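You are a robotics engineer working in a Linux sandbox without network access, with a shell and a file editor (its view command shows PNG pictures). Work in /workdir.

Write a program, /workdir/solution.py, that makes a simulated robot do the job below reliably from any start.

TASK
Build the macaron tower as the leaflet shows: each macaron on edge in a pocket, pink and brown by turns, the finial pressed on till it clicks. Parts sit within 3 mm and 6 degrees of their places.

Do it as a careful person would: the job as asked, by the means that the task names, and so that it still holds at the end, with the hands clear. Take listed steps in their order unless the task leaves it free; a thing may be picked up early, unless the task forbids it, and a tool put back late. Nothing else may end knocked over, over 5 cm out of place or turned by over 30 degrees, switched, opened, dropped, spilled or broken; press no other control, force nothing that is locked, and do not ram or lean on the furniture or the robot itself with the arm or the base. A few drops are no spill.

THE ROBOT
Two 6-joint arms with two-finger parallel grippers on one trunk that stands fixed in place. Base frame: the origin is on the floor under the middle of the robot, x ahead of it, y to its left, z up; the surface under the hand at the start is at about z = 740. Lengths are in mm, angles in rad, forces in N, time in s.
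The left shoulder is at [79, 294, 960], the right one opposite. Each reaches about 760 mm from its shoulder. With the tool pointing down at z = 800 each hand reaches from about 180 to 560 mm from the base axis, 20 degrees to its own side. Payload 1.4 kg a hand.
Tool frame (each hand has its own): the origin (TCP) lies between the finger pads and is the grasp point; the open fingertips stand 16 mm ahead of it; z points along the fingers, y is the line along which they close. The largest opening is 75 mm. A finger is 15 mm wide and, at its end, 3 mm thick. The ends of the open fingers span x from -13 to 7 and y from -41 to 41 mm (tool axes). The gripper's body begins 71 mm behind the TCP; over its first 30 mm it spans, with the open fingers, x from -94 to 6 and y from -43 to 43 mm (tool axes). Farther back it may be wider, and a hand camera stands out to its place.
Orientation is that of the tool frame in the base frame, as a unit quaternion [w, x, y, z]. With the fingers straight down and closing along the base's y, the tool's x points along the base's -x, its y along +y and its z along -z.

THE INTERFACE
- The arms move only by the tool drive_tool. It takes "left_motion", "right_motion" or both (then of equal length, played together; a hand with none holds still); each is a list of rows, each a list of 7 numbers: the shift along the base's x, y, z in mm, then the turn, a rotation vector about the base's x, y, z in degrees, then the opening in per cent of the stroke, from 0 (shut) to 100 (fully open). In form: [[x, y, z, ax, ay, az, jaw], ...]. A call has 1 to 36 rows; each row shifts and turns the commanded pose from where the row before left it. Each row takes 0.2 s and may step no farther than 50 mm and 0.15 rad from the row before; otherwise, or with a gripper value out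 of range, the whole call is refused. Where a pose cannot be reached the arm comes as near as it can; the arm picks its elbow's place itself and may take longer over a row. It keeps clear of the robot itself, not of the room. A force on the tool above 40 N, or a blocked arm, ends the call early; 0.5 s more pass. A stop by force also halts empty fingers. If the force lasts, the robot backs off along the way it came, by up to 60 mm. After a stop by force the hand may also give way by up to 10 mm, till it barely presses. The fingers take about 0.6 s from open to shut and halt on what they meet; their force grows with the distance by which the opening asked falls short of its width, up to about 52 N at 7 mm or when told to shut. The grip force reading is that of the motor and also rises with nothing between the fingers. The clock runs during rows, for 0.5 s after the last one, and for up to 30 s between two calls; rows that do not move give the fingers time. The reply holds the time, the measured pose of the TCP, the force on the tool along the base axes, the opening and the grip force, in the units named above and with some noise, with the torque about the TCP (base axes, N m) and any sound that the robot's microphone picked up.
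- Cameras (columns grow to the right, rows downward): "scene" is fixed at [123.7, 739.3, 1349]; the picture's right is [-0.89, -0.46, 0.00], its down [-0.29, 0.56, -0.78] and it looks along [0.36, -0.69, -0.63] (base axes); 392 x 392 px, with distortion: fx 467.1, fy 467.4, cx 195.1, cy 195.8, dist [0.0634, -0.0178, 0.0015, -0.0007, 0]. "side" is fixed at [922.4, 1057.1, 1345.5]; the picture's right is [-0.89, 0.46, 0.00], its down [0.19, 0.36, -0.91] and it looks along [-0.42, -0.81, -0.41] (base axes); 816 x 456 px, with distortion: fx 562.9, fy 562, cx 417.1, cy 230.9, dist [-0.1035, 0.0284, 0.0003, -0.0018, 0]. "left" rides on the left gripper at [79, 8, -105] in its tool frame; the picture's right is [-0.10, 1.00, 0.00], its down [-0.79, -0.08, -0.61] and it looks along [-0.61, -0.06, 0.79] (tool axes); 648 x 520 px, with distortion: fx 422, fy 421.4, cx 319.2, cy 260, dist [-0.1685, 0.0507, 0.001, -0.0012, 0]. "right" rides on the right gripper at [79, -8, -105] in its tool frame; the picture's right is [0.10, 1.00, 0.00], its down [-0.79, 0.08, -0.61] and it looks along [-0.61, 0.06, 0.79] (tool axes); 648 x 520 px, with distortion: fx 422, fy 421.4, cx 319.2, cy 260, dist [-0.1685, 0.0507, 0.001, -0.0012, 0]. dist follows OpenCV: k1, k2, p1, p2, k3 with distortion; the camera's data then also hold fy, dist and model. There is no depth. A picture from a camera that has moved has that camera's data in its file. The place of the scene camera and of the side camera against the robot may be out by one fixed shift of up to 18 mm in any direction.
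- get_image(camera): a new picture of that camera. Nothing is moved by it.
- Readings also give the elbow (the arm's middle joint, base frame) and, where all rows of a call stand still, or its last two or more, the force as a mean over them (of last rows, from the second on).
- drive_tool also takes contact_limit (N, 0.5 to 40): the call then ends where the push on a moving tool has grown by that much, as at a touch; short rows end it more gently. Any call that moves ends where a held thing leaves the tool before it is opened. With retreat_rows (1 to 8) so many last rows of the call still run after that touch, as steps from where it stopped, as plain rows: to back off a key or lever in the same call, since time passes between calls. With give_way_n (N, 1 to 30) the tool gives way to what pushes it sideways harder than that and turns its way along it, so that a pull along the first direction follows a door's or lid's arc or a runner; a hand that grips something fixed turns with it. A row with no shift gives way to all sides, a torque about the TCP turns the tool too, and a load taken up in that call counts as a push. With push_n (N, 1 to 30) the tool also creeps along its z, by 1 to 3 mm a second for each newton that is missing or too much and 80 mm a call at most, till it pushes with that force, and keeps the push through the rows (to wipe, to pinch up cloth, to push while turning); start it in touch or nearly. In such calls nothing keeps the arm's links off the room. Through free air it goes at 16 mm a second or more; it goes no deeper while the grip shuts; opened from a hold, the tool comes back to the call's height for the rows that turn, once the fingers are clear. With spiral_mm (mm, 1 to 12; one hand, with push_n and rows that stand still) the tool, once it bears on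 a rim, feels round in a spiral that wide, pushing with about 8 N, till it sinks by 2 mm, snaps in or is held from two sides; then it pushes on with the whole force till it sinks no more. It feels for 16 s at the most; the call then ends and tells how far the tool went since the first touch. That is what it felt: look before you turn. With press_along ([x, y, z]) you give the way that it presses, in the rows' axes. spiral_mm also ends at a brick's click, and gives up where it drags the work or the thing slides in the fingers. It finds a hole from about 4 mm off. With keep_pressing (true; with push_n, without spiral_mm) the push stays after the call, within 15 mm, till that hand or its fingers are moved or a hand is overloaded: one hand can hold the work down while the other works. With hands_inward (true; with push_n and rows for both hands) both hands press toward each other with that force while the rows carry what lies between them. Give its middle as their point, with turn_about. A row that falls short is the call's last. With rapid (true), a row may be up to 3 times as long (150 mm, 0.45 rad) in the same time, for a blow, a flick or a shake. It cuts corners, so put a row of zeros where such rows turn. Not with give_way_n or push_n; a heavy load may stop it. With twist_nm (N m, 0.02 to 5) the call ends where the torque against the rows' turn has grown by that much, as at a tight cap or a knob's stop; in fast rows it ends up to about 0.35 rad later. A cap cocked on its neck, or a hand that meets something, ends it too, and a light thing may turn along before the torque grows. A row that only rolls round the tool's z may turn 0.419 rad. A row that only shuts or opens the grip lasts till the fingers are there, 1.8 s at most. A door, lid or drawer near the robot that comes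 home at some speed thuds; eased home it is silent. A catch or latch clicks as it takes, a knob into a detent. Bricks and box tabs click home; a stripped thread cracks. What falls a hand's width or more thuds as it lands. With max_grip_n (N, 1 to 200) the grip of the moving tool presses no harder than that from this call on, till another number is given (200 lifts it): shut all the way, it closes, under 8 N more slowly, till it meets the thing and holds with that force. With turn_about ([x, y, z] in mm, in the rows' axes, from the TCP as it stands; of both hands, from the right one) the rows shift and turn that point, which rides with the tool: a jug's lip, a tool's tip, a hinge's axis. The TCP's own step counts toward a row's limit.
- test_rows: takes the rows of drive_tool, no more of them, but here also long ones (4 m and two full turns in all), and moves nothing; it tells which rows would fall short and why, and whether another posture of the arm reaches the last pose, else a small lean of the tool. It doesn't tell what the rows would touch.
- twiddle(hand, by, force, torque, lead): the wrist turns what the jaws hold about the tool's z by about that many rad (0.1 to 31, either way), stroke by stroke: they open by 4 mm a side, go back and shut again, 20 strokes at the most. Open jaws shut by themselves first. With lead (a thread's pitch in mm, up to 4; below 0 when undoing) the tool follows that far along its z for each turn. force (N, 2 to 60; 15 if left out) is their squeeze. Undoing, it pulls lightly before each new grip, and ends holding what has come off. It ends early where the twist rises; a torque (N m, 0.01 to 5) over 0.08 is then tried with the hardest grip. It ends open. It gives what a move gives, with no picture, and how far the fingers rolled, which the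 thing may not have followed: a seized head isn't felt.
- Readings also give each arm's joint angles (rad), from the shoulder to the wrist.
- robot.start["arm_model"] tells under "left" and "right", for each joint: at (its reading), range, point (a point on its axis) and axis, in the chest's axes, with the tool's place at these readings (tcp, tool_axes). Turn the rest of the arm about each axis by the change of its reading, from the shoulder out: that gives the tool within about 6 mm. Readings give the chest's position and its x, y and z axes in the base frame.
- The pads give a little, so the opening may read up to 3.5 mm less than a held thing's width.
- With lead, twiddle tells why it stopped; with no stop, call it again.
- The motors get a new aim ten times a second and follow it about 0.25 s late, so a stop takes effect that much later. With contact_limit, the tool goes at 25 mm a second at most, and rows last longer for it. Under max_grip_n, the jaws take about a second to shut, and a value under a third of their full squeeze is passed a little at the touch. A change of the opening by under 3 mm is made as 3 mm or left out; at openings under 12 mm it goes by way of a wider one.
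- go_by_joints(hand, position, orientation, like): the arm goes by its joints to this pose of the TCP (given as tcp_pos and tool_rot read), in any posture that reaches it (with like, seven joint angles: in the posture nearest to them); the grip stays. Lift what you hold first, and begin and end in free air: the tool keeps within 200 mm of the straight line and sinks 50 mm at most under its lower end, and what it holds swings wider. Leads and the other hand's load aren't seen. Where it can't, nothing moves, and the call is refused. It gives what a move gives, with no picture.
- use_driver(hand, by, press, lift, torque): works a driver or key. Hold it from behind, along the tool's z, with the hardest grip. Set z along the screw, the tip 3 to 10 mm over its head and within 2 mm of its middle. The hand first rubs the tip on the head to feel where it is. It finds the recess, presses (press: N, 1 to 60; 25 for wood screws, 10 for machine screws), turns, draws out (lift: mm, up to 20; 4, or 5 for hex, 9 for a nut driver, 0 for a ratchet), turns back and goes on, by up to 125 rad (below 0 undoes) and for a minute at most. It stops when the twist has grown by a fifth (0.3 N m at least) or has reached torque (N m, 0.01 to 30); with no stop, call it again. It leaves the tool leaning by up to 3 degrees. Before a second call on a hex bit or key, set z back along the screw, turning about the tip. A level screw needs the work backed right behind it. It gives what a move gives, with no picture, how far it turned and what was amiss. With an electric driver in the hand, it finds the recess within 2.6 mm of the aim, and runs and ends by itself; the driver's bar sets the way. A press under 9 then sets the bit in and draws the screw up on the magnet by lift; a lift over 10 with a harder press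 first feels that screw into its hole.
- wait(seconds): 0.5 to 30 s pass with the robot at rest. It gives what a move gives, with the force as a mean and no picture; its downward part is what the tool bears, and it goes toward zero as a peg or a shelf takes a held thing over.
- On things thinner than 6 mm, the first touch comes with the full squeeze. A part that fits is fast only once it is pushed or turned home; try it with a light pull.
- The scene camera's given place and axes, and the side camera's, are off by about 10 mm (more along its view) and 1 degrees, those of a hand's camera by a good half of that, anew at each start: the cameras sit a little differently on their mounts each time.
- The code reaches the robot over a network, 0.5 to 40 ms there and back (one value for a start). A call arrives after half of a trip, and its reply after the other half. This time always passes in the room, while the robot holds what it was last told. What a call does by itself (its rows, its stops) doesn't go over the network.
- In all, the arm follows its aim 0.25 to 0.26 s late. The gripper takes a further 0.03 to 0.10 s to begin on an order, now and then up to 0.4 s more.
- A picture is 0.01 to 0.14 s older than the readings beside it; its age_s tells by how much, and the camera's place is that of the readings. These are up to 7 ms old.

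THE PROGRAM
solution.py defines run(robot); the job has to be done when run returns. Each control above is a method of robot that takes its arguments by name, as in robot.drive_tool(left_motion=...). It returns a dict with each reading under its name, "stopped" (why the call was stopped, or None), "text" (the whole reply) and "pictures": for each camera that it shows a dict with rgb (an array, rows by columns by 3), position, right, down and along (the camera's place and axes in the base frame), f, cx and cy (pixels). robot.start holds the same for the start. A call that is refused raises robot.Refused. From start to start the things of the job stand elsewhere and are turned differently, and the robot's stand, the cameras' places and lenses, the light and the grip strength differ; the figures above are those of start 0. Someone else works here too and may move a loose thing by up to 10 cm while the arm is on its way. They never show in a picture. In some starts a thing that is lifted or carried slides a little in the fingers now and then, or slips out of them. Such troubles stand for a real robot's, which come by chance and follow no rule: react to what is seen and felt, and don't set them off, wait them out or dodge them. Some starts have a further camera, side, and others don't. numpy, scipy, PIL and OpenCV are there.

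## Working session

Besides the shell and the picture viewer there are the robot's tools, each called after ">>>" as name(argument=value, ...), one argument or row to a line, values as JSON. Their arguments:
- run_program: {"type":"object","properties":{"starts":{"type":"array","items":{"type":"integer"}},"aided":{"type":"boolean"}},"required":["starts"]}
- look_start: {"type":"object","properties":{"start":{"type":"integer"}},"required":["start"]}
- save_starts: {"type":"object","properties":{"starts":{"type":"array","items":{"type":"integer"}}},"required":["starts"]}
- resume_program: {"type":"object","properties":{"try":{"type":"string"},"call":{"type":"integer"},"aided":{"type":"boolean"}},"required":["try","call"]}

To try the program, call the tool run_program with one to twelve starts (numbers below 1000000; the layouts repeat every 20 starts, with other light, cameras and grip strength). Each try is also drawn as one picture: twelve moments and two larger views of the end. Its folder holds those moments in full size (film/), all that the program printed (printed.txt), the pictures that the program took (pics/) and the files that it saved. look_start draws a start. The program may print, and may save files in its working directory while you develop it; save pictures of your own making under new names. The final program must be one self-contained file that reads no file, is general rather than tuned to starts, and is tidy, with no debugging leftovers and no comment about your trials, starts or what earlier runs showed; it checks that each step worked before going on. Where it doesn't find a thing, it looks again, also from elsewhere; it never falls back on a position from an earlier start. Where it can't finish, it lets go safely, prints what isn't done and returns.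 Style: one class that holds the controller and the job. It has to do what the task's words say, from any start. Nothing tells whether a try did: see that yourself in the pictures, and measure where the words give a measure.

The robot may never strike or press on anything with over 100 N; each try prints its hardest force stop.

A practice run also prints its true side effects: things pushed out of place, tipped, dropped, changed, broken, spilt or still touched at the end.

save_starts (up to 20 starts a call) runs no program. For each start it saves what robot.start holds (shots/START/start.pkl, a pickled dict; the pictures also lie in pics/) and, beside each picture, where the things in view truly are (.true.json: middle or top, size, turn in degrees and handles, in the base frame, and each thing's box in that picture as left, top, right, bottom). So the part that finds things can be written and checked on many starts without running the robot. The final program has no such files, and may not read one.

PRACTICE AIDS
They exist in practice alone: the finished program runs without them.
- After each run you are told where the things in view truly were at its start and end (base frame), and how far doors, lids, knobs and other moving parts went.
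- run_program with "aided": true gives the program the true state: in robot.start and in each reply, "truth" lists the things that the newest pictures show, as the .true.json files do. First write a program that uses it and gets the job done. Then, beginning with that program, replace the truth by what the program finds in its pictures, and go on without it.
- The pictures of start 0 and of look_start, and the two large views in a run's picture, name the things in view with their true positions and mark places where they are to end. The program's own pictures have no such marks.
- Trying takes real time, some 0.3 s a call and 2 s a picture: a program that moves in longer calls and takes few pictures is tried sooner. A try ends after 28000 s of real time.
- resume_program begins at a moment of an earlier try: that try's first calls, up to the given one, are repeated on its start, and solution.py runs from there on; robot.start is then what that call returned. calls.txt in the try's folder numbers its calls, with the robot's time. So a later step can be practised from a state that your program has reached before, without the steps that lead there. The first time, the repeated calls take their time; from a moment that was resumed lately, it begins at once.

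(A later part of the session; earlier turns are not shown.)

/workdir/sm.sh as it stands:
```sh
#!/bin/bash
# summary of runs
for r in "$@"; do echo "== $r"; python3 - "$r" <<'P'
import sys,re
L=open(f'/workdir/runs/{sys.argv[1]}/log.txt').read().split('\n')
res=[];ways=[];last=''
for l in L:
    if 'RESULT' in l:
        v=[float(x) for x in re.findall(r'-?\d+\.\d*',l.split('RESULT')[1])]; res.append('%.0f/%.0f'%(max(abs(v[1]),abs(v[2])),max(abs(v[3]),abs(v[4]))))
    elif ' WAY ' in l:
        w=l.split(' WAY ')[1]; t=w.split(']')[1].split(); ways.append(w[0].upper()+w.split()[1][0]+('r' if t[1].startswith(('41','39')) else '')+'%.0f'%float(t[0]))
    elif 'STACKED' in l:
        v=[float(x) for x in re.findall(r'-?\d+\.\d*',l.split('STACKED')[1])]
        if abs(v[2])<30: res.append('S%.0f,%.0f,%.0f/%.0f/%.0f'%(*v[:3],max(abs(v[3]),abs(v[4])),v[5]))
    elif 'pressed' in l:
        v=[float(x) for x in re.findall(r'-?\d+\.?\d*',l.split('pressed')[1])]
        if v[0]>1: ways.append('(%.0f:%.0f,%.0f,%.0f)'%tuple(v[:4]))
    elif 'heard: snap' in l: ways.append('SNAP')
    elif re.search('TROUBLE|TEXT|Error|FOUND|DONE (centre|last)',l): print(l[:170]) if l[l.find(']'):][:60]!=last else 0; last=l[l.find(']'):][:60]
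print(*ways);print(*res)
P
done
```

>>> run_program(
  starts=[112,113,114,115,116,117,118,119,120,121,122,123],
)

```text
start 112: the program ran to its end; ended at 956 s after 521 calls; force stops 0; side effects: none; picture: runs/043_start112/film.png
truly, at the start (base frame, mm): large tier middle [394.0, 86.0, 785.0], turned -172.0 degrees; pink macaron middle [211.0, 279.0, 765.0], turned -85.0 degrees; brown macaron middle [267.0, 284.0, 765.0], turned -85.0 degrees; pink macaron middle [206.0, 345.0, 765.0], turned -85.0 degrees; brown macaron middle [261.0, 350.0, 765.0], turned -85.0 degrees; pink macaron middle [200.0, 411.0, 765.0], turned -85.0 degrees; brown macaron middle [256.0, 416.0, 765.0], turned -85.0 degrees; pink macaron middle [194.0, 477.0, 765.0], turned -85.0 degrees; brown macaron middle [250.0, 481.0, 765.0], turned -85.0 degrees; medium tier middle [432.0, 385.0, 774.0], turned -33.0 degrees; green macaron middle [270.0, -223.0, 765.0], turned -92.0 degrees; green macaron middle [273.0, -158.0, 765.0], turned -92.0 degrees; green macaron middle [276.0, -92.0, 765.0], turned -92.0 degrees; green macaron middle [214.0, -221.0, 765.0], turned -92.0 degrees; green macaron middle [217.0, -155.0, 765.0], turned -92.0 degrees; green macaron middle [220.0, -89.0, 765.0], turned -92.0 degrees
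truly, at the end (base frame, mm): large tier middle [334.0, 63.0, 785.0], turned -172.0 degrees; pink macaron middle [346.0, -12.0, 787.0], turned -173.0 degrees; brown macaron middle [379.0, 123.0, 787.0], turned -37.0 degrees; pink macaron middle [409.0, 74.0, 787.0], turned -81.0 degrees; brown macaron middle [273.0, 109.0, 787.0], turned -127.0 degrees; pink macaron middle [324.0, 138.0, 787.0], turned -172.0 degrees; brown macaron middle [290.0, 2.0, 787.0], turned 143.0 degrees; pink macaron middle [258.0, 52.0, 787.0], turned -81.0 degrees; brown macaron middle [395.0, 19.0, 787.0], turned -127.0 degrees; medium tier middle [334.0, 63.0, 852.0], turned -81.0 degrees; green macaron middle [353.0, 117.0, 843.0], turned -21.0 degrees; green macaron middle [300.0, 109.0, 843.0], turned 38.0 degrees; green macaron middle [368.0, 18.0, 843.0], turned 39.0 degrees; green macaron middle [311.0, 11.0, 843.0], turned -21.0 degrees; green macaron middle [279.0, 56.0, 843.0], turned -81.0 degrees; green macaron middle [388.0, 73.0, 843.0], turned -81.0 degrees
BUILT

start 113: the program ran to its end; ended at 1014 s after 546 calls; force stops 0; side effects: none; picture: runs/043_start113/film.png
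truly, at the start (base frame, mm): large tier middle [462.0, -101.0, 785.0], turned -89.0 degrees; pink macaron middle [319.0, 66.0, 765.0], turned -85.0 degrees; brown macaron middle [375.0, 71.0, 765.0], turned -85.0 degrees; pink macaron middle [313.0, 131.0, 765.0], turned -85.0 degrees; brown macaron middle [369.0, 137.0, 765.0], turned -85.0 degrees; pink macaron middle [307.0, 197.0, 765.0], turned -85.0 degrees; brown macaron middle [362.0, 202.0, 765.0], turned -85.0 degrees; pink macaron middle [300.0, 263.0, 765.0], turned -85.0 degrees; brown macaron middle [356.0, 268.0, 765.0], turned -85.0 degrees; medium tier middle [523.0, 158.0, 774.0], turned 161.0 degrees; green macaron middle [347.0, -423.0, 765.0], turned -93.0 degrees; green macaron middle [350.0, -357.0, 765.0], turned -93.0 degrees; green macaron middle [353.0, -291.0, 765.0], turned -93.0 degrees; green macaron middle [291.0, -420.0, 765.0], turned -93.0 degrees; green macaron middle [294.0, -354.0, 765.0], turned -93.0 degrees; green macaron middle [297.0, -288.0, 765.0], turned -93.0 degrees
truly, at the end (base frame, mm): large tier middle [372.0, -88.0, 785.0], turned -88.0 degrees; pink macaron middle [448.0, -87.0, 787.0], turned -87.0 degrees; brown macaron middle [321.0, -145.0, 787.0], turned 137.0 degrees; pink macaron middle [376.0, -164.0, 787.0], turned -177.0 degrees; brown macaron middle [427.0, -141.0, 787.0], turned -133.0 degrees; pink macaron middle [297.0, -92.0, 787.0], turned -88.0 degrees; brown macaron middle [315.0, -36.0, 787.0], turned -133.0 degrees; pink macaron middle [371.0, -12.0, 787.0], turned 2.0 degrees; brown macaron middle [422.0, -33.0, 787.0], turned -43.0 degrees; medium tier middle [371.0, -88.0, 852.0], turned 122.0 degrees; green macaron middle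 [321.0, -61.0, 843.0], turned 63.0 degrees; green macaron middle [323.0, -118.0, 843.0], turned 122.0 degrees; green macaron middle [369.0, -32.0, 843.0], turned -179.0 degrees; green macaron middle [417.0, -57.0, 843.0], turned 122.0 degrees; green macaron middle [373.0, -144.0, 843.0], turned 3.0 degrees; green macaron middle [419.0, -114.0, 843.0], turned -118.0 degrees
BUILT

start 114: the program ran to its end; ended at 995 s after 524 calls; force stops 0; side effects: none; picture: runs/043_start114/film.png
truly, at the start (base frame, mm): large tier middle [362.0, -7.0, 785.0], turned 84.0 degrees; pink macaron middle [234.0, 190.0, 765.0], turned -84.0 degrees; brown macaron middle [289.0, 196.0, 765.0], turned -84.0 degrees; pink macaron middle [227.0, 255.0, 765.0], turned -84.0 degrees; brown macaron middle [282.0, 261.0, 765.0], turned -84.0 degrees; pink macaron middle [220.0, 321.0, 765.0], turned -84.0 degrees; brown macaron middle [275.0, 327.0, 765.0], turned -84.0 degrees; pink macaron middle [212.0, 387.0, 765.0], turned -84.0 degrees; brown macaron middle [268.0, 393.0, 765.0], turned -84.0 degrees; medium tier middle [437.0, 223.0, 774.0], turned 96.0 degrees; green macaron middle [279.0, -306.0, 765.0], turned -92.0 degrees; green macaron middle [282.0, -241.0, 765.0], turned -92.0 degrees; green macaron middle [284.0, -175.0, 765.0], turned -92.0 degrees; green macaron middle [223.0, -304.0, 765.0], turned -92.0 degrees; green macaron middle [226.0, -239.0, 765.0], turned -92.0 degrees; green macaron middle [228.0, -173.0, 765.0], turned -92.0 degrees
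truly, at the end (base frame, mm): large tier middle [357.0, -9.0, 785.0], turned 83.0 degrees; pink macaron middle [433.0, -20.0, 787.0], turned -96.0 degrees; brown macaron middle [404.0, -68.0, 787.0], turned -142.0 degrees; pink macaron middle [366.0, 67.0, 787.0], turned 173.0 degrees; brown macaron middle [298.0, -55.0, 787.0], turned 128.0 degrees; pink macaron middle [281.0, -1.0, 787.0], turned -97.0 degrees; brown macaron middle [417.0, 35.0, 787.0], turned -52.0 degrees; pink macaron middle [348.0, -84.0, 787.0], turned 173.0 degrees; brown macaron middle [311.0, 52.0, 787.0], turned -141.0 degrees; medium tier middle [357.0, -9.0, 852.0], turned -8.0 degrees; green macaron middle [408.0, 12.0, 843.0], turned -69.0 degrees; green macaron middle [304.0, -29.0, 843.0], turned -68.0 degrees; green macaron middle [365.0, 47.0, 843.0], turned -8.0 degrees; green macaron middle [403.0, -42.0, 843.0], turned -128.0 degrees; green macaron middle [312.0, 26.0, 843.0], turned -128.0 degrees; green macaron middle [350.0, -65.0, 843.0], turned -8.0 degrees
BUILT

start 115: the program ran to its end; ended at 957 s after 533 calls; force stops 0; side effects: none; picture: runs/043_start115/film.png
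truly, at the start (base frame, mm): large tier middle [454.0, 60.0, 785.0], turned -91.0 degrees; pink macaron middle [324.0, 210.0, 765.0], turned -88.0 degrees; brown macaron middle [379.0, 212.0, 765.0], turned -88.0 degrees; pink macaron middle [321.0, 276.0, 765.0], turned -88.0 degrees; brown macaron middle [377.0, 278.0, 765.0], turned -88.0 degrees; pink macaron middle [319.0, 342.0, 765.0], turned -88.0 degrees; brown macaron middle [375.0, 344.0, 765.0], turned -88.0 degrees; pink macaron middle [317.0, 408.0, 765.0], turned -88.0 degrees; brown macaron middle [373.0, 410.0, 765.0], turned -88.0 degrees; medium tier middle [554.0, 286.0, 774.0], turned -107.0 degrees; green macaron middle [357.0, -263.0, 765.0], turned -89.0 degrees; green macaron middle [356.0, -197.0, 765.0], turned -89.0 degrees; green macaron middle [355.0, -131.0, 765.0], turned -89.0 degrees; green macaron middle [301.0, -264.0, 765.0], turned -89.0 degrees; green macaron middle [300.0, -198.0, 765.0], turned -89.0 degrees; green macaron middle [299.0, -132.0, 765.0], turned -89.0 degrees
truly, at the end (base frame, mm): large tier middle [376.0, 35.0, 785.0], turned -107.0 degrees; pink macaron middle [308.0, 0.0, 787.0], turned -63.0 degrees; brown macaron middle [355.0, -37.0, 787.0], turned -17.0 degrees; pink macaron middle [341.0, 101.0, 787.0], turned 28.0 degrees; brown macaron middle [399.0, 109.0, 787.0], turned -17.0 degrees; pink macaron middle [444.0, 68.0, 787.0], turned 118.0 degrees; brown macaron middle [449.0, 10.0, 787.0], turned -108.0 degrees; pink macaron middle [409.0, -33.0, 787.0], turned 28.0 degrees; brown macaron middle [303.0, 58.0, 787.0], turned 72.0 degrees; medium tier middle [376.0, 35.0, 852.0], turned 87.0 degrees; green macaron middle [403.0, -15.0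, 843.0], turned -153.0 degrees; green macaron middle [351.0, 84.0, 843.0], turned -153.0 degrees; green macaron middle [408.0, 82.0, 843.0], turned 147.0 degrees; green macaron middle [319.0, 38.0, 843.0], turned -93.0 degrees; green macaron middle [345.0, -12.0, 843.0], turned 147.0 degrees; green macaron middle [432.0, 32.0, 843.0], turned -93.0 degrees
BUILT

start 116: the program ran to its end; ended at 986 s after 543 calls; force stops 0; side effects: none; picture: runs/043_start116/film.png
truly, at the start (base frame, mm): large tier middle [486.0, 163.0, 785.0], turned 174.0 degrees; pink macaron middle [276.0, 272.0, 765.0], turned -82.0 degrees; brown macaron middle [331.0, 280.0, 765.0], turned -82.0 degrees; pink macaron middle [267.0, 337.0, 765.0], turned -82.0 degrees; brown macaron middle [322.0, 345.0, 765.0], turned -82.0 degrees; pink macaron middle [258.0, 403.0, 765.0], turned -82.0 degrees; brown macaron middle [313.0, 410.0, 765.0], turned -82.0 degrees; pink macaron middle [249.0, 468.0, 765.0], turned -82.0 degrees; brown macaron middle [304.0, 476.0, 765.0], turned -82.0 degrees; medium tier middle [518.0, 430.0, 774.0], turned -177.0 degrees; green macaron middle [340.0, -146.0, 765.0], turned -85.0 degrees; green macaron middle [335.0, -80.0, 765.0], turned -85.0 degrees; green macaron middle [330.0, -15.0, 765.0], turned -85.0 degrees; green macaron middle [284.0, -151.0, 765.0], turned -85.0 degrees; green macaron middle [279.0, -85.0, 765.0], turned -85.0 degrees; green macaron middle [274.0, -19.0, 765.0], turned -85.0 degrees
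truly, at the end (base frame, mm): large tier middle [436.0, 144.0, 785.0], turned 174.0 degrees; pink macaron middle [496.0, 192.0, 787.0], turned -51.0 degrees; brown macaron middle [444.0, 220.0, 787.0], turned 174.0 degrees; pink macaron middle [389.0, 203.0, 787.0], turned -141.0 degrees; brown macaron middle [361.0, 153.0, 787.0], turned -96.0 degrees; pink macaron middle [486.0, 85.0, 787.0], turned 39.0 degrees; brown macaron middle [511.0, 134.0, 787.0], turned -97.0 degrees; pink macaron middle [377.0, 96.0, 787.0], turned 129.0 degrees; brown macaron middle [429.0, 69.0, 787.0], turned 174.0 degrees; medium tier middle [436.0, 144.0, 852.0], turned -141.0 degrees; green macaron middle [456.0, 197.0, 843.0], turned -22.0 degrees; green macaron middle [400.0, 186.0, 843.0], turned 39.0 degrees; green macaron middle [492.0, 155.0, 843.0], turned -81.0 degrees; green macaron middle [382.0, 135.0, 843.0], turned -80.0 degrees; green macaron middle [415.0, 91.0, 843.0], turned -21.0 degrees; green macaron middle [474.0, 101.0, 843.0], turned 39.0 degrees
BUILT

start 117: the program ran to its end; ended at 962 s after 536 calls; force stops 0; side effects: none; picture: runs/043_start117/film.png
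truly, at the start (base frame, mm): large tier middle [493.0, 31.0, 785.0], turned -91.0 degrees; pink macaron middle [285.0, 156.0, 765.0], turned -87.0 degrees; brown macaron middle [341.0, 159.0, 765.0], turned -87.0 degrees; pink macaron middle [282.0, 222.0, 765.0], turned -87.0 degrees; brown macaron middle [338.0, 225.0, 765.0], turned -87.0 degrees; pink macaron middle [279.0, 288.0, 765.0], turned -87.0 degrees; brown macaron middle [335.0, 291.0, 765.0], turned -87.0 degrees; pink macaron middle [276.0, 354.0, 765.0], turned -87.0 degrees; brown macaron middle [332.0, 357.0, 765.0], turned -87.0 degrees; medium tier middle [510.0, 301.0, 774.0], turned 94.0 degrees; green macaron middle [320.0, -275.0, 765.0], turned -89.0 degrees; green macaron middle [319.0, -209.0, 765.0], turned -89.0 degrees; green macaron middle [318.0, -143.0, 765.0], turned -89.0 degrees; green macaron middle [264.0, -276.0, 765.0], turned -89.0 degrees; green macaron middle [263.0, -210.0, 765.0], turned -89.0 degrees; green macaron middle [262.0, -144.0, 765.0], turned -89.0 degrees
truly, at the end (base frame, mm): large tier middle [417.0, 20.0, 785.0], turned -89.0 degrees; pink macaron middle [471.0, -33.0, 787.0], turned -134.0 degrees; brown macaron middle [415.0, 96.0, 787.0], turned -179.0 degrees; pink macaron middle [471.0, 74.0, 787.0], turned -43.0 degrees; brown macaron middle [494.0, 22.0, 787.0], turned 91.0 degrees; pink macaron middle [362.0, 71.0, 787.0], turned 46.0 degrees; brown macaron middle [417.0, -55.0, 787.0], turned 2.0 degrees; pink macaron middle [366.0, -35.0, 787.0], turned 136.0 degrees; brown macaron middle [342.0, 20.0, 787.0], turned 92.0 degrees; medium tier middle [418.0, 20.0, 852.0], turned -104.0 degrees; green macaron middle [364.0, 34.0,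 843.0], turned -104.0 degrees; green macaron middle [403.0, 74.0, 843.0], turned -164.0 degrees; green macaron middle [378.0, -19.0, 843.0], turned 136.0 degrees; green macaron middle [431.0, -34.0, 843.0], turned -163.0 degrees; green macaron middle [455.0, 62.0, 843.0], turned -44.0 degrees; green macaron middle [473.0, 5.0, 843.0], turned 77.0 degrees
BUILT

start 118: the program ran to its end; ended at 1011 s after 541 calls; force stops 0; side effects: none; picture: runs/043_start118/film.png
truly, at the start (base frame, mm): large tier middle [313.0, 45.0, 785.0], turned 91.0 degrees; pink macaron middle [225.0, 217.0, 765.0], turned -92.0 degrees; brown macaron middle [281.0, 215.0, 765.0], turned -92.0 degrees; pink macaron middle [228.0, 283.0, 765.0], turned -92.0 degrees; brown macaron middle [284.0, 281.0, 765.0], turned -92.0 degrees; pink macaron middle [230.0, 349.0, 765.0], turned -92.0 degrees; brown macaron middle [286.0, 347.0, 765.0], turned -92.0 degrees; pink macaron middle [233.0, 415.0, 765.0], turned -92.0 degrees; brown macaron middle [289.0, 413.0, 765.0], turned -92.0 degrees; medium tier middle [430.0, 313.0, 774.0], turned 88.0 degrees; green macaron middle [300.0, -319.0, 765.0], turned -80.0 degrees; green macaron middle [289.0, -254.0, 765.0], turned -80.0 degrees; green macaron middle [278.0, -189.0, 765.0], turned -80.0 degrees; green macaron middle [245.0, -329.0, 765.0], turned -80.0 degrees; green macaron middle [234.0, -264.0, 765.0], turned -80.0 degrees; green macaron middle [222.0, -199.0, 765.0], turned -80.0 degrees
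truly, at the end (base frame, mm): large tier middle [315.0, -4.0, 785.0], turned 85.0 degrees; pink macaron middle [363.0, -63.0, 787.0], turned -140.0 degrees; brown macaron middle [310.0, -80.0, 787.0], turned -5.0 degrees; pink macaron middle [267.0, 54.0, 787.0], turned 40.0 degrees; brown macaron middle [240.0, 3.0, 787.0], turned -95.0 degrees; pink macaron middle [257.0, -51.0, 787.0], turned 129.0 degrees; brown macaron middle [390.0, -13.0, 787.0], turned 84.0 degrees; pink macaron middle [374.0, 45.0, 787.0], turned 129.0 degrees; brown macaron middle [323.0, 71.0, 787.0], turned 174.0 degrees; medium tier middle [315.0, -4.0, 852.0], turned 99.0 degrees; green macaron middle [294.0, -57.0, 843.0], turned -20.0 degrees; green macaron middle [370.0, 4.0, 843.0], turned -81.0 degrees; green macaron middle [334.0, 48.0, 843.0], turned -21.0 degrees; green macaron middle [259.0, -11.0, 843.0], turned 99.0 degrees; green macaron middle [280.0, 40.0, 843.0], turned 39.0 degrees; green macaron middle [349.0, -49.0, 843.0], turned 39.0 degrees
BUILT

start 119: the program ran to its end; ended at 904 s after 523 calls; force stops 0; side effects: none; picture: runs/043_start119/film.png
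truly, at the start (base frame, mm): large tier middle [478.0, -43.0, 785.0], turned -97.0 degrees; pink macaron middle [352.0, 148.0, 765.0], turned -95.0 degrees; brown macaron middle [407.0, 144.0, 765.0], turned -95.0 degrees; pink macaron middle [357.0, 214.0, 765.0], turned -95.0 degrees; brown macaron middle [413.0, 210.0, 765.0], turned -95.0 degrees; pink macaron middle [362.0, 280.0, 765.0], turned -95.0 degrees; brown macaron middle [418.0, 275.0, 765.0], turned -95.0 degrees; pink macaron middle [367.0, 346.0, 765.0], turned -95.0 degrees; brown macaron middle [423.0, 341.0, 765.0], turned -95.0 degrees; medium tier middle [595.0, 225.0, 774.0], turned 31.0 degrees; green macaron middle [424.0, -375.0, 765.0], turned -84.0 degrees; green macaron middle [416.0, -309.0, 765.0], turned -84.0 degrees; green macaron middle [409.0, -244.0, 765.0], turned -84.0 degrees; green macaron middle [368.0, -381.0, 765.0], turned -84.0 degrees; green macaron middle [361.0, -315.0, 765.0], turned -84.0 degrees; green macaron middle [354.0, -250.0, 765.0], turned -84.0 degrees
truly, at the end (base frame, mm): large tier middle [424.0, -21.0, 785.0], turned -97.0 degrees; pink macaron middle [348.0, -12.0, 787.0], turned -97.0 degrees; brown macaron middle [470.0, -80.0, 787.0], turned -142.0 degrees; pink macaron middle [414.0, -97.0, 787.0], turned -7.0 degrees; brown macaron middle [362.0, -66.0, 787.0], turned -52.0 degrees; pink macaron middle [501.0, -33.0, 787.0], turned -97.0 degrees; brown macaron middle [378.0, 39.0, 787.0], turned -142.0 degrees; pink macaron middle [435.0, 53.0, 787.0], turned 173.0 degrees; brown macaron middle [483.0, 27.0, 787.0], turned 128.0 degrees; medium tier middle [424.0, -21.0, 852.0], turned -127.0 degrees; green macaron middle [372.0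, -42.0, 843.0], turned 113.0 degrees; green macaron middle [429.0, 36.0, 843.0], turned -7.0 degrees; green macaron middle [468.0, -54.0, 843.0], turned -127.0 degrees; green macaron middle [474.0, 1.0, 843.0], turned -67.0 degrees; green macaron middle [380.0, 14.0, 843.0], turned 53.0 degrees; green macaron middle [417.0, -76.0, 843.0], turned 173.0 degrees
BUILT

start 120: the program ran to its end; ended at 1054 s after 389 calls; force stops 0; side effects: none; picture: runs/043_start120/film.png
truly, at the start (base frame, mm): large tier middle [477.0, 40.0, 785.0], turned -105.0 degrees; pink macaron middle [314.0, 231.0, 765.0], turned -102.0 degrees; brown macaron middle [369.0, 219.0, 765.0], turned -102.0 degrees; pink macaron middle [328.0, 295.0, 765.0], turned -102.0 degrees; brown macaron middle [383.0, 283.0, 765.0], turned -102.0 degrees; pink macaron middle [342.0, 360.0, 765.0], turned -102.0 degrees; brown macaron middle [397.0, 348.0, 765.0], turned -102.0 degrees; pink macaron middle [356.0, 424.0, 765.0], turned -102.0 degrees; brown macaron middle [410.0, 413.0, 765.0], turned -102.0 degrees; medium tier middle [599.0, 363.0, 774.0], turned 167.0 degrees; green macaron middle [356.0, -264.0, 765.0], turned -91.0 degrees; green macaron middle [358.0, -198.0, 765.0], turned -91.0 degrees; green macaron middle [360.0, -132.0, 765.0], turned -91.0 degrees; green macaron middle [300.0, -263.0, 765.0], turned -91.0 degrees; green macaron middle [302.0, -197.0, 765.0], turned -91.0 degrees; green macaron middle [304.0, -131.0, 765.0], turned -91.0 degrees
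truly, at the end (base frame, mm): large tier middle [369.0, 33.0, 785.0], turned -103.0 degrees; pink macaron middle [386.0, 106.0, 787.0], turned -13.0 degrees; brown macaron middle [329.0, 97.0, 787.0], turned 32.0 degrees; pink macaron middle [443.0, 13.0, 787.0], turned 77.0 degrees; brown macaron middle [434.0, 70.0, 787.0], turned 121.0 degrees; pink macaron middle [295.0, 51.0, 787.0], turned 77.0 degrees; brown macaron middle [306.0, -8.0, 787.0], turned -58.0 degrees; pink macaron middle [353.0, -42.0, 787.0], turned 167.0 degrees; brown macaron middle [411.0, -32.0, 787.0], turned -148.0 degrees; medium tier middle [369.0, 33.0, 852.0], turned -44.0 degrees; green macaron middle [356.0, -264.0, 765.0], turned -91.0 degrees; green macaron middle [358.0, -197.0, 765.0], turned -91.0 degrees; green macaron middle [360.0, -132.0, 765.0], turned -91.0 degrees; green macaron middle [300.0, -263.0, 765.0], turned -91.0 degrees; green macaron middle [302.0, -197.0, 765.0], turned -91.0 degrees; green macaron middle [304.0, -131.0, 765.0], turned -91.0 degrees
EXC

start 121: the program ran to its end; ended at 1039 s after 566 calls; force stops 0; side effects: none; picture: runs/043_start121/film.png
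truly, at the start (base frame, mm): large tier middle [448.0, -108.0, 785.0], turned 87.0 degrees; pink macaron middle [366.0, 91.0, 765.0], turned -91.0 degrees; brown macaron middle [422.0, 90.0, 765.0], turned -91.0 degrees; pink macaron middle [366.0, 157.0, 765.0], turned -91.0 degrees; brown macaron middle [422.0, 156.0, 765.0], turned -91.0 degrees; pink macaron middle [367.0, 223.0, 765.0], turned -91.0 degrees; brown macaron middle [423.0, 222.0, 765.0], turned -91.0 degrees; pink macaron middle [367.0, 289.0, 765.0], turned -91.0 degrees; brown macaron middle [423.0, 288.0, 765.0], turned -91.0 degrees; medium tier middle [557.0, 109.0, 774.0], turned 170.0 degrees; green macaron middle [421.0, -442.0, 765.0], turned -84.0 degrees; green macaron middle [414.0, -377.0, 765.0], turned -84.0 degrees; green macaron middle [407.0, -311.0, 765.0], turned -84.0 degrees; green macaron middle [365.0, -448.0, 765.0], turned -84.0 degrees; green macaron middle [358.0, -383.0, 765.0], turned -84.0 degrees; green macaron middle [351.0, -317.0, 765.0], turned -84.0 degrees
truly, at the end (base frame, mm): large tier middle [423.0, -70.0, 785.0], turned 84.0 degrees; pink macaron middle [469.0, -130.0, 787.0], turned -140.0 degrees; brown macaron middle [499.0, -80.0, 787.0], turned 85.0 degrees; pink macaron middle [374.0, -13.0, 787.0], turned 39.0 degrees; brown macaron middle [417.0, -145.0, 787.0], turned -6.0 degrees; pink macaron middle [481.0, -23.0, 787.0], turned -51.0 degrees; brown macaron middle [430.0, 7.0, 787.0], turned 175.0 degrees; pink macaron middle [364.0, -116.0, 787.0], turned 129.0 degrees; brown macaron middle [347.0, -63.0, 787.0], turned -95.0 degrees; medium tier middle [423.0, -70.0, 852.0], turned 160.0 degrees; green macaron middle [479.0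, -62.0, 843.0], turned -80.0 degrees; green macaron middle [388.0, -25.0, 843.0], turned 40.0 degrees; green macaron middle [368.0, -82.0, 843.0], turned 100.0 degrees; green macaron middle [445.0, -17.0, 843.0], turned -20.0 degrees; green macaron middle [458.0, -115.0, 843.0], turned 40.0 degrees; green macaron middle [403.0, -123.0, 843.0], turned -20.0 degrees
BUILT

start 122: the program ran to its end; ended at 1200 s after 671 calls; force stops 0; side effects: none; picture: runs/043_start122/film.png
truly, at the start (base frame, mm): large tier middle [547.0, 40.0, 785.0], turned -98.0 degrees; pink macaron middle [362.0, 237.0, 765.0], turned -90.0 degrees; brown macaron middle [418.0, 236.0, 765.0], turned -90.0 degrees; pink macaron middle [363.0, 303.0, 765.0], turned -90.0 degrees; brown macaron middle [419.0, 302.0, 765.0], turned -90.0 degrees; pink macaron middle [363.0, 369.0, 765.0], turned -90.0 degrees; brown macaron middle [419.0, 368.0, 765.0], turned -90.0 degrees; pink macaron middle [364.0, 435.0, 765.0], turned -90.0 degrees; brown macaron middle [420.0, 434.0, 765.0], turned -90.0 degrees; medium tier middle [614.0, 313.0, 774.0], turned 69.0 degrees; green macaron middle [453.0, -275.0, 765.0], turned -84.0 degrees; green macaron middle [446.0, -209.0, 765.0], turned -84.0 degrees; green macaron middle [439.0, -144.0, 765.0], turned -84.0 degrees; green macaron middle [398.0, -281.0, 765.0], turned -84.0 degrees; green macaron middle [390.0, -215.0, 765.0], turned -84.0 degrees; green macaron middle [383.0, -150.0, 765.0], turned -84.0 degrees
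truly, at the end (base frame, mm): large tier middle [437.0, 27.0, 785.0], turned -111.0 degrees; pink macaron middle [467.0, -44.0, 787.0], turned -156.0 degrees; brown macaron middle [408.0, -43.0, 787.0], turned -21.0 degrees; pink macaron middle [506.0, 59.0, 787.0], turned 114.0 degrees; brown macaron middle [466.0, 97.0, 787.0], turned 159.0 degrees; pink macaron middle [368.0, -2.0, 787.0], turned 114.0 degrees; brown macaron middle [508.0, -2.0, 787.0], turned -111.0 degrees; pink macaron middle [406.0, 96.0, 787.0], turned -156.0 degrees; brown macaron middle [366.0, 55.0, 787.0], turned 69.0 degrees; medium tier middle [437.0, 27.0, 852.0], turned 173.0 degrees; green macaron middle [432.0, -29.0, 843.0], turned -7.0 degrees; green macaron middle [482.0, -6.0, 843.0], turned -127.0 degrees; green macaron middle [385.0, 3.0, 843.0], turned 113.0 degrees; green macaron middle [392.0, 60.0, 843.0], turned 53.0 degrees; green macaron middle [446.0, 82.0, 843.0], turned 173.0 degrees; green macaron middle [489.0, 49.0, 843.0], turned -67.0 degrees
BUILT

start 123: the program ran to its end; ended at 981 s after 549 calls; force stops 0; side effects: none; picture: runs/043_start123/film.png
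truly, at the start (base frame, mm): large tier middle [452.0, 101.0, 785.0], turned -75.0 degrees; pink macaron middle [348.0, 285.0, 765.0], turned -91.0 degrees; brown macaron middle [404.0, 284.0, 765.0], turned -91.0 degrees; pink macaron middle [348.0, 351.0, 765.0], turned -91.0 degrees; brown macaron middle [404.0, 350.0, 765.0], turned -91.0 degrees; pink macaron middle [349.0, 417.0, 765.0], turned -91.0 degrees; brown macaron middle [405.0, 416.0, 765.0], turned -91.0 degrees; pink macaron middle [350.0, 483.0, 765.0], turned -91.0 degrees; brown macaron middle [406.0, 482.0, 765.0], turned -91.0 degrees; medium tier middle [543.0, 345.0, 774.0], turned -95.0 degrees; green macaron middle [418.0, -205.0, 765.0], turned -89.0 degrees; green macaron middle [417.0, -139.0, 765.0], turned -89.0 degrees; green macaron middle [415.0, -73.0, 765.0], turned -89.0 degrees; green macaron middle [362.0, -207.0, 765.0], turned -89.0 degrees; green macaron middle [361.0, -141.0, 765.0], turned -89.0 degrees; green macaron middle [359.0, -75.0, 765.0], turned -89.0 degrees
truly, at the end (base frame, mm): large tier middle [425.0, 91.0, 785.0], turned -81.0 degrees; pink macaron middle [414.0, 167.0, 787.0], turned -172.0 degrees; brown macaron middle [470.0, 151.0, 787.0], turned 144.0 degrees; pink macaron middle [499.0, 104.0, 787.0], turned -81.0 degrees; brown macaron middle [488.0, 46.0, 787.0], turned 53.0 degrees; pink macaron middle [438.0, 17.0, 787.0], turned -171.0 degrees; brown macaron middle [363.0, 136.0, 787.0], turned -126.0 degrees; pink macaron middle [350.0, 79.0, 787.0], turned 98.0 degrees; brown macaron middle [378.0, 29.0, 787.0], turned -36.0 degrees; medium tier middle [425.0, 91.0, 852.0], turned -172.0 degrees; green macaron middle [381.0, 53.0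, 843.0], turned 129.0 degrees; green macaron middle [372.0, 112.0, 843.0], turned -111.0 degrees; green macaron middle [417.0, 147.0, 843.0], turned -171.0 degrees; green macaron middle [431.0, 36.0, 843.0], turned -172.0 degrees; green macaron middle [467.0, 127.0, 843.0], turned -51.0 degrees; green macaron middle [477.0, 72.0, 843.0], turned 68.0 degrees
BUILT
```

```bash
cd /workdir && ./sm.sh $(cd runs; ls -d 043_*) | cut -c1-330
```

```text
== 043_start112
[49 p22 112s] FOUND 18 [array([391.76,  84.34, 767.43]), array([432.52, 384.04, 745.43]), array([ 462.01, -104.72,  745.43]), array([ 528.6 , -226.16,  751.  ])] 741.43
[60 p24 146s] DONE centre [329.88  59.83 769.59]
[312 p74 561s] TEXT ["right hand out of reach, approached as far as the arm can: row 28 (row 28: the arm would meet the robot's body; short by 7.0 mm and 0.017 rad)"]
[520 p115 951s] DONE last [331.15  60.85 768.46]
Ll0 Lpr5 Lbr5 Lbr5 Lbr5 Lbr5 Lpr4 Lpr4 Lpr5 Lm0 (7:-1,-0,2) Lg0 Lg1 Lg4 Rg4 Rgr7 Rgr5 Rs1 (7:-0,-0,1) Ry2 Ry2 Ry2 Rf1 Lf13 Lf1 (7:-0,0,1) (15:2,1,-0) SNAP (30:-1,4,-6)
2/1 1/2 0/1 1/1 0/1 0/0 1/0 0/1 3/1 1/2 2/2 0/1 1/0 0/1 2/1 1/1 S-2,1,3/0/-0 2/1 1/1 2/1 2/1 1/1 1/0 1/1 3/1 2/1 1/3 0/1 2/0 S0,-0,-1/1/0 1/0 2/1 2/1 1/3 2/1 3/2 2/1 3/1 2/1
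== 043_start113
[49 p22 115s] FOUND 18 [array([ 460.33, -107.17,  767.38]), array([527.21, 149.47, 745.38]), array([ 636.82, -546.84,  745.38]), array([ 500.3 , -442.09,  748.71])] 741.3
[61 p24 162s] DONE centre [366.84 -90.76 768.01]
[545 p120 1010s] DONE last [370.13 -90.67 769.27]
Rl0 Rb1 Rb3 Lbr6 Lbr5 Rp1 Rp2 Lp1 Lp1 Lm2 (7:1,1,1) Rg0 Rg0 Rg0 Rg0 Rg0 Rg1 Rs12 Rs0 (7:-0,-1,1) Ry0 Ry0 Ry0 Rf2 Rf12 Rf1 (7:1,-1,2) SNAP (15:0,-1,0)
3/0 2/1 1/1 1/1 2/1 2/1 2/1 2/1 3/0 1/4 1/2 1/2 2/1 2/0 2/1 2/1 S2,-0,0/1/-0 1/0 1/1 0/1 1/0 1/5 1/1 1/4 1/1 2/2 1/1 0/5 1/1 S1,-1,1/0/0 1/0 1/4 1/0 1/1 2/1 1/1 2/1 2/1 2/1
== 043_start114
[49 p22 114s] FOUND 18 [array([344.63,  -8.49, 767.75]), array([423.89, 221.1 , 745.75]), array([ 476.43, -229.3 ,  745.75]), array([ 367.53, -394.43,  752.2 ])] 741.75
[59 p23 157s] TEXT ["right hand out of reach, approached as far as the arm can: row 1 (row 1: the arm can't take that pose from this posture; short by 0.0 mm and 0.087 ra
[61 p24 158s] DONE centre [338.5   -8.45 769.09]
[461 p105 831s] TROUBLE the finial isn't where it was
[523 p118 990s] DONE last [338.89  -8.44 768.43]
Rl0 Lb1 Lp1 Lpr8 Lpr3 Lpr3 Lb1 Lb1 Lbr5 Lm0 (7:1,1,1) Rg0 Rg1 Rg1 Rgr4 Rgr3 Rgr4 Rs0 (7:-1,1,0) Ry0 Ry0 Ry1 Rf13 Rf3 Rf12 Rf1 (7:-1,1,3) SNAP (15:-2,1,-0)
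1/0 3/1 1/0 1/1 1/1 3/1 2/1 1/0 1/3 1/0 1/0 3/2 1/1 0/1 2/2 1/0 S-2,-0,2/1/-0 2/1 2/2 0/1 1/1 1/1 3/1 2/0 1/3 1/2 2/1 1/0 4/1 S1,2,1/0/0 1/1 3/1 2/1 2/3 3/0 2/1 2/2 4/0 3/1
== 043_start115
[49 p22 107s] FOUND 18 [array([454.29,  69.88, 766.81]), array([550.18, 299.  , 744.81]), array([ 563.63, -148.17,  744.81]), array([ 545.53, -279.03,  752.29])] 740.81
[60 p24 142s] DONE centre [374.96  42.2  768.21]
[532 p118 950s] DONE last [378.66  43.67 768.  ]
Ll0 Lb0 Lp0 Lb0 Lb0 Lb1 Lp0 Lp0 Lp0 Lm0 (7:-0,2,2) Lg2 Lgr5 Rg1 Rg1 Rg1 Rg1 Rs4 (7:-0,0,3) Ry3 Ry2 Ry1 Rf3 Lf14 Lf2 (7:-0,1,2) (15:3,1,1) SNAP (30:-1,3,-5)
2/1 3/1 3/1 0/0 1/2 3/1 1/1 1/0 2/2 2/1 0/3 1/1 2/1 1/2 1/0 2/1 S-3,-0,3/0/-0 1/0 1/1 3/0 3/1 1/1 1/0 1/2 4/2 1/1 1/0 0/1 1/2 S-1,0,2/1/0 1/0 2/1 1/1 2/1 0/0 1/2 1/1 2/1 4/1
== 043_start116
[49 p22 104s] FOUND 18 [array([478.18, 163.89, 767.34]), array([511.15, 430.56, 745.34]), array([527.14, -87.15, 745.34]), array([ 511.76, -213.96,  748.14])] 741.34
[60 p24 137s] DONE centre [427.15 143.49 767.67]
[121 p36 233s] TROUBLE the brown macaron doesn't stand in its pocket
[542 p124 981s] DONE last [429.2  145.71 768.07]
Ll0 Lb1 Lb0 Lb1 Lp0 Lp0 Lp0 Lp0 Lb0 Lm0 (7:-1,1,4) Lg0 Lg0 Lg0 Lg0 Lg1 Lg2 Rs3 Ls6 (7:-2,-1,1) Ly2 Ly3 Ly3 Rf14 Lf2 (7:-0,1,1) SNAP (15:-1,2,-1)
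1/2 1/2 1/2 3/2 2/1 1/0 1/1 0/1 1/2 1/1 1/1 2/3 2/2 1/0 0/1 1/1 3/1 S0,-2,5/1/-0 2/0 2/0 2/2 2/0 1/1 1/2 2/1 2/1 2/1 1/0 1/1 2/1 S1,-2,3/0/-0 2/0 2/0 1/1 2/0 1/1 2/1 4/2 1/2 0/1
== 043_start117
[49 p22 111s] FOUND 18 [array([502.28,  37.26, 766.33]), array([515.13, 308.81, 744.33]), array([ 542.29, -178.01,  744.33]), array([ 643.71, -313.02,  750.23])] 740.33
[60 p24 148s] DONE centre [424.28  23.93 768.52]
[243 p60 462s] TEXT ['stopped in row 6 (left hand): the held thing left the tool; the commanded pose is now the measured one']
[243 p60 462s] TROUBLE the left arm was stopped: stopped in row 6 (left hand): the held thing left the tool; the commanded pose is now the measured one
[404 p91 726s] TEXT ['stopped in row 7 (right hand): the held thing left the tool; the commanded pose is now the measured one']
[404 p91 726s] TROUBLE the right arm was stopped: stopped in row 7 (right hand): the held thing left the tool; the commanded pose is now the measured one
[535 p117 955s] DONE last [425.14  26.66 765.59]
Ll1 Rp4 Lb2 Lb2 Lp1 Lb1 Lbr5 Lp0 Lp0 Lm0 Lm0 (7:-2,-0,1) Lg2 Lg4 Rg3 Rg1 Rg1 Rg1 Rs4 Rs5 (7:0,-1,-0) Ryr4 Ry4 Ry3 Rf12 Rf10 (7:1,-0,3) SNAP (15:-1,-1,-0)
2/0 1/2 2/1 2/1 1/1 1/1 2/1 1/1 2/2 2/0 1/0 2/3 2/0 1/1 2/2 1/0 S0,0,3/0/-0 2/2 3/1 1/0 2/1 2/1 2/1 4/1 2/1 1/0 2/1 1/0 2/0 S-1,1,-0/0/0 1/1 3/0 1/0 1/1 1/3 2/0 1/0 0/3 4/1
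== 043_start118
[49 p22 113s] FOUND 18 [array([313.36,  38.67, 767.63]), array([436.04, 301.54, 745.63]), array([ 574.95, -194.72,  745.63]), array([ 440.94, -276.41,  752.63])] 741.63
[60 p24 148s] DONE centre [316.43 -10.4  770.14]
[62 p25 153s] TROUBLE the brown macaron isn't where it was
[491 p111 892s] TROUBLE the finial isn't where it was
[540 p122 1005s] DONE last [312.48  -9.96 768.49]
Ll0 Lbr3 Lp0 Lb0 Lb0 Lp0 Lp0 Lp0 Lb0 Lbr5 Lm0 (7:-1,-0,13) (7:-1,1,13) (7:0,1,1) Rg1 Rg0 Rg0 Rg0 Rg0 Rg1 Rs3 (7:-0,0,0) Ry0 Ry0 Ry1 Rf10 Rf14 Rf1 (7:-1,1,2) (15:-3,4,-0) SNAP (30:-4,1,-7)
1/0 3/0 3/1 1/1 0/1 1/1 1/2 1/1 1/1 1/1 1/1 1/1 2/2 2/2 2/1 1/1 S-1,-3,2/0/-0 3/0 0/1 1/0 1/1 0/1 2/1 2/6 1/0 0/0 1/0 1/1 1/0 S-1,-2,1/0/-0 3/0 3/1 2/0 2/0 3/0 1/2 2/2 1/3 3/0
== 043_start119
[49 p22 107s] FOUND 18 [array([479.45, -46.33, 767.27]), array([600.55, 219.38, 745.27]), array([ 651.06, -274.5 ,  745.27]), array([ 517.05, -500.95,  750.39])] 741.27
[61 p24 150s] DONE centre [423.24 -21.88 768.75]
[522 p115 898s] DONE last [425.43 -23.13 767.89]
Rl1 Rbr9 Lp3 Lp3 Lb2 Lb1 Lb1 Lp0 Lpr5 Lm5 (7:-1,-1,12) (7:1,0,0) Rg3 Rg2 Rg1 Rg0 Rg0 Rg0 Rs11 (7:-1,-1,-1) Ry2 Ry1 Ry0 Rf14 Rf5 (7:2,1,12) (7:0,0,0) SNAP (15:-0,0,-2)
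1/1 1/0 2/1 1/1 2/0 0/0 2/1 1/1 1/4 1/1 2/1 1/2 1/1 0/1 3/1 1/0 S-1,1,2/0/-0 1/2 2/0 2/0 3/1 1/0 2/1 3/2 3/1 1/1 2/0 1/2 2/1 S0,1,-0/3/0 0/1 2/0 4/3 0/4 3/1 2/0 1/4 1/0 2/1
== 043_start120
[49 p22 110s] FOUND 18 [array([464.71,  38.65, 767.69]), array([589.11, 362.81, 745.69]), array([ 580.19, -199.59,  745.69]), array([ 384.36, -348.09,  748.7 ])] 741.69
[61 p24 150s] DONE centre [354.07  29.6  768.18]
[86 p29 204s] TROUBLE the brown macaron isn't where it was
[260 p70 576s] TROUBLE the left hand doesn't get down to the medium tier
[297 p77 652s] TROUBLE the medium tier isn't where it was
[308 p78 681s] TROUBLE the green macaron isn't where it was
    raise RuntimeError(f"the {thing.name} isn't where it was")
RuntimeError: the green macaron isn't where it was
Ll0 Lp0 Lb0 Lb0 Lp0 Lb0 Lb0 Lb0 Lp0 Lp0 Lm3 Lm3 (7:1,1,0) Rgr6 Lgr7 Lg2 Lg2 Lg4 Lg4 Lgr4 Lgr5 Lgr5 Lg5
2/0 3/1 2/1 2/1 1/0 1/2 1/0 1/1 2/0 2/1 2/1 0/1 1/0 1/0 1/0 2/1 S2,-1,1/0/-0
== 043_start121
[49 p22 106s] FOUND 18 [array([511.91, -76.6 , 767.45]), array([558.93, 107.1 , 745.45]), array([ 730.51, -439.54,  745.45]), array([ 576.58, -304.2 ,  747.04])] 741.45
[61 p24 145s] DONE centre [422.44 -71.83 769.38]
[255 p63 463s] TROUBLE the green macaron isn't where it was
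[565 p126 1034s] DONE last [427.44 -70.97 770.28]
Rl1 Lb3 Lb6 Lbr6 Lbr6 Lp2 Rp2 Lp2 Lp0 Lm6 (7:-1,1,-0) Rgr4 Rg1 Rg1 Rg0 Rg0 Rg0 Rg0 Rs23 Rs10 (7:-0,-1,-0) Ry1 Ry1 Ry0 Rf4 Rf20 Rf4 (7:2,1,12) (7:-0,-0,2) (15:-0,-1,1) SNAP (30:-3,-2,-5)
2/0 2/0 1/0 1/0 1/1 2/1 2/1 2/0 1/2 2/0 1/2 2/2 1/1 2/1 2/1 3/2 S-2,0,-1/1/-0 2/1 2/1 3/1 3/1 2/0 2/0 2/2 4/1 3/1 1/0 0/1 2/1 S1,1,1/0/0 1/1 2/0 2/0 3/1 3/0 1/3 4/1 0/1 0/0
== 043_start122
[49 p22 101s] FOUND 18 [array([545.6 ,  44.7 , 767.35]), array([608.86, 322.37, 745.35]), array([ 674.58, -177.7 ,  745.35]), array([ 624.16, -391.29,  750.56])] 741.35
[63 p24 137s] DONE centre [427.86  20.79 766.79]
[186 p48 340s] TROUBLE the brown macaron doesn't stand in its pocket
[670 p140 1196s] DONE last [434.61  31.62 769.27]
Ll3 Lb4 Lp1 Lb1 Lp1 Lb1 Lb1 Lp0 Lp1 Lm5 (7:-0,1,11) (7:-0,1,11) (7:0,0,11) (7:1,1,11) (7:-1,0,-1) Lgr8 Rg4 Rg2 Rg2 Rg1 Rg0 Rs17 (7:6,5,10) (7:4,5,11) (7:5,4,11) (7:6,5,10) (7:5,4,11) (7:6,5,10) (7:6,4,11) (7:-0,-1,0) Ry6 Ry3 Ry1 Rf15 Rf5 Lf3 Lf5 (7:-1,0,2) (15:-1,0,0) SNAP (30:-3,2,-5)
2/1 1/0 2/2 1/0 3/1 2/2 2/1 3/3 3/1 1/0 1/0 1/1 2/2 2/1 2/1 3/1 1/0 2/0 1/0 1/0 S-2,-3,1/0/0 1/5 2/1 3/0 5/3 2/2 1/0 0/1 3/1 2/0 1/1 2/0 0/1 S0,-2,1/0/-0 3/1 1/1 2/1 2/1 2/0 1/2 3/1 3/0 2/1
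== 043_start123
[49 p22 105s] FOUND 18 [array([447.76,  97.51, 768.15]), array([538.6 , 342.08, 746.15]), array([ 627.46, -238.71,  746.15]), array([ 462.1 , -295.94,  748.5 ])] 742.15
[60 p24 140s] DONE centre [418.47  87.6  769.81]
[459 p102 761s] TEXT ['right hand out of reach, approached as far as the arm can: row 1 (row 1: joint 4 at its end (1 is at the shoulder); short by 10.0 mm and 0.0 rad)']
[548 p120 977s] DONE last [416.99  88.97 769.41]
Ll0 Lb1 Lp1 Lp1 Lp0 Lp0 Lb0 Lb0 Lbr5 Lm0 (7:1,1,0) Lg1 Lg3 Lgr6 Rg2 Rg1 Rg0 Rs10 (7:1,-1,-2) Ry7 Ry4 Ry5 Rf2 Rf14 Lf5 Lf4 (7:-1,1,2) (15:-1,0,1) SNAP (30:-3,2,-5)
2/1 2/1 2/0 1/1 1/2 2/1 1/4 1/0 2/0 1/2 2/1 1/3 1/1 2/1 1/4 2/1 S-1,1,1/0/0 2/1 3/1 1/1 1/0 2/0 2/2 3/0 2/2 2/1 2/1 2/0 2/0 S-1,-1,-2/0/0 2/2 3/0 2/1 1/1 1/1 4/1 1/0 3/0 4/0
```

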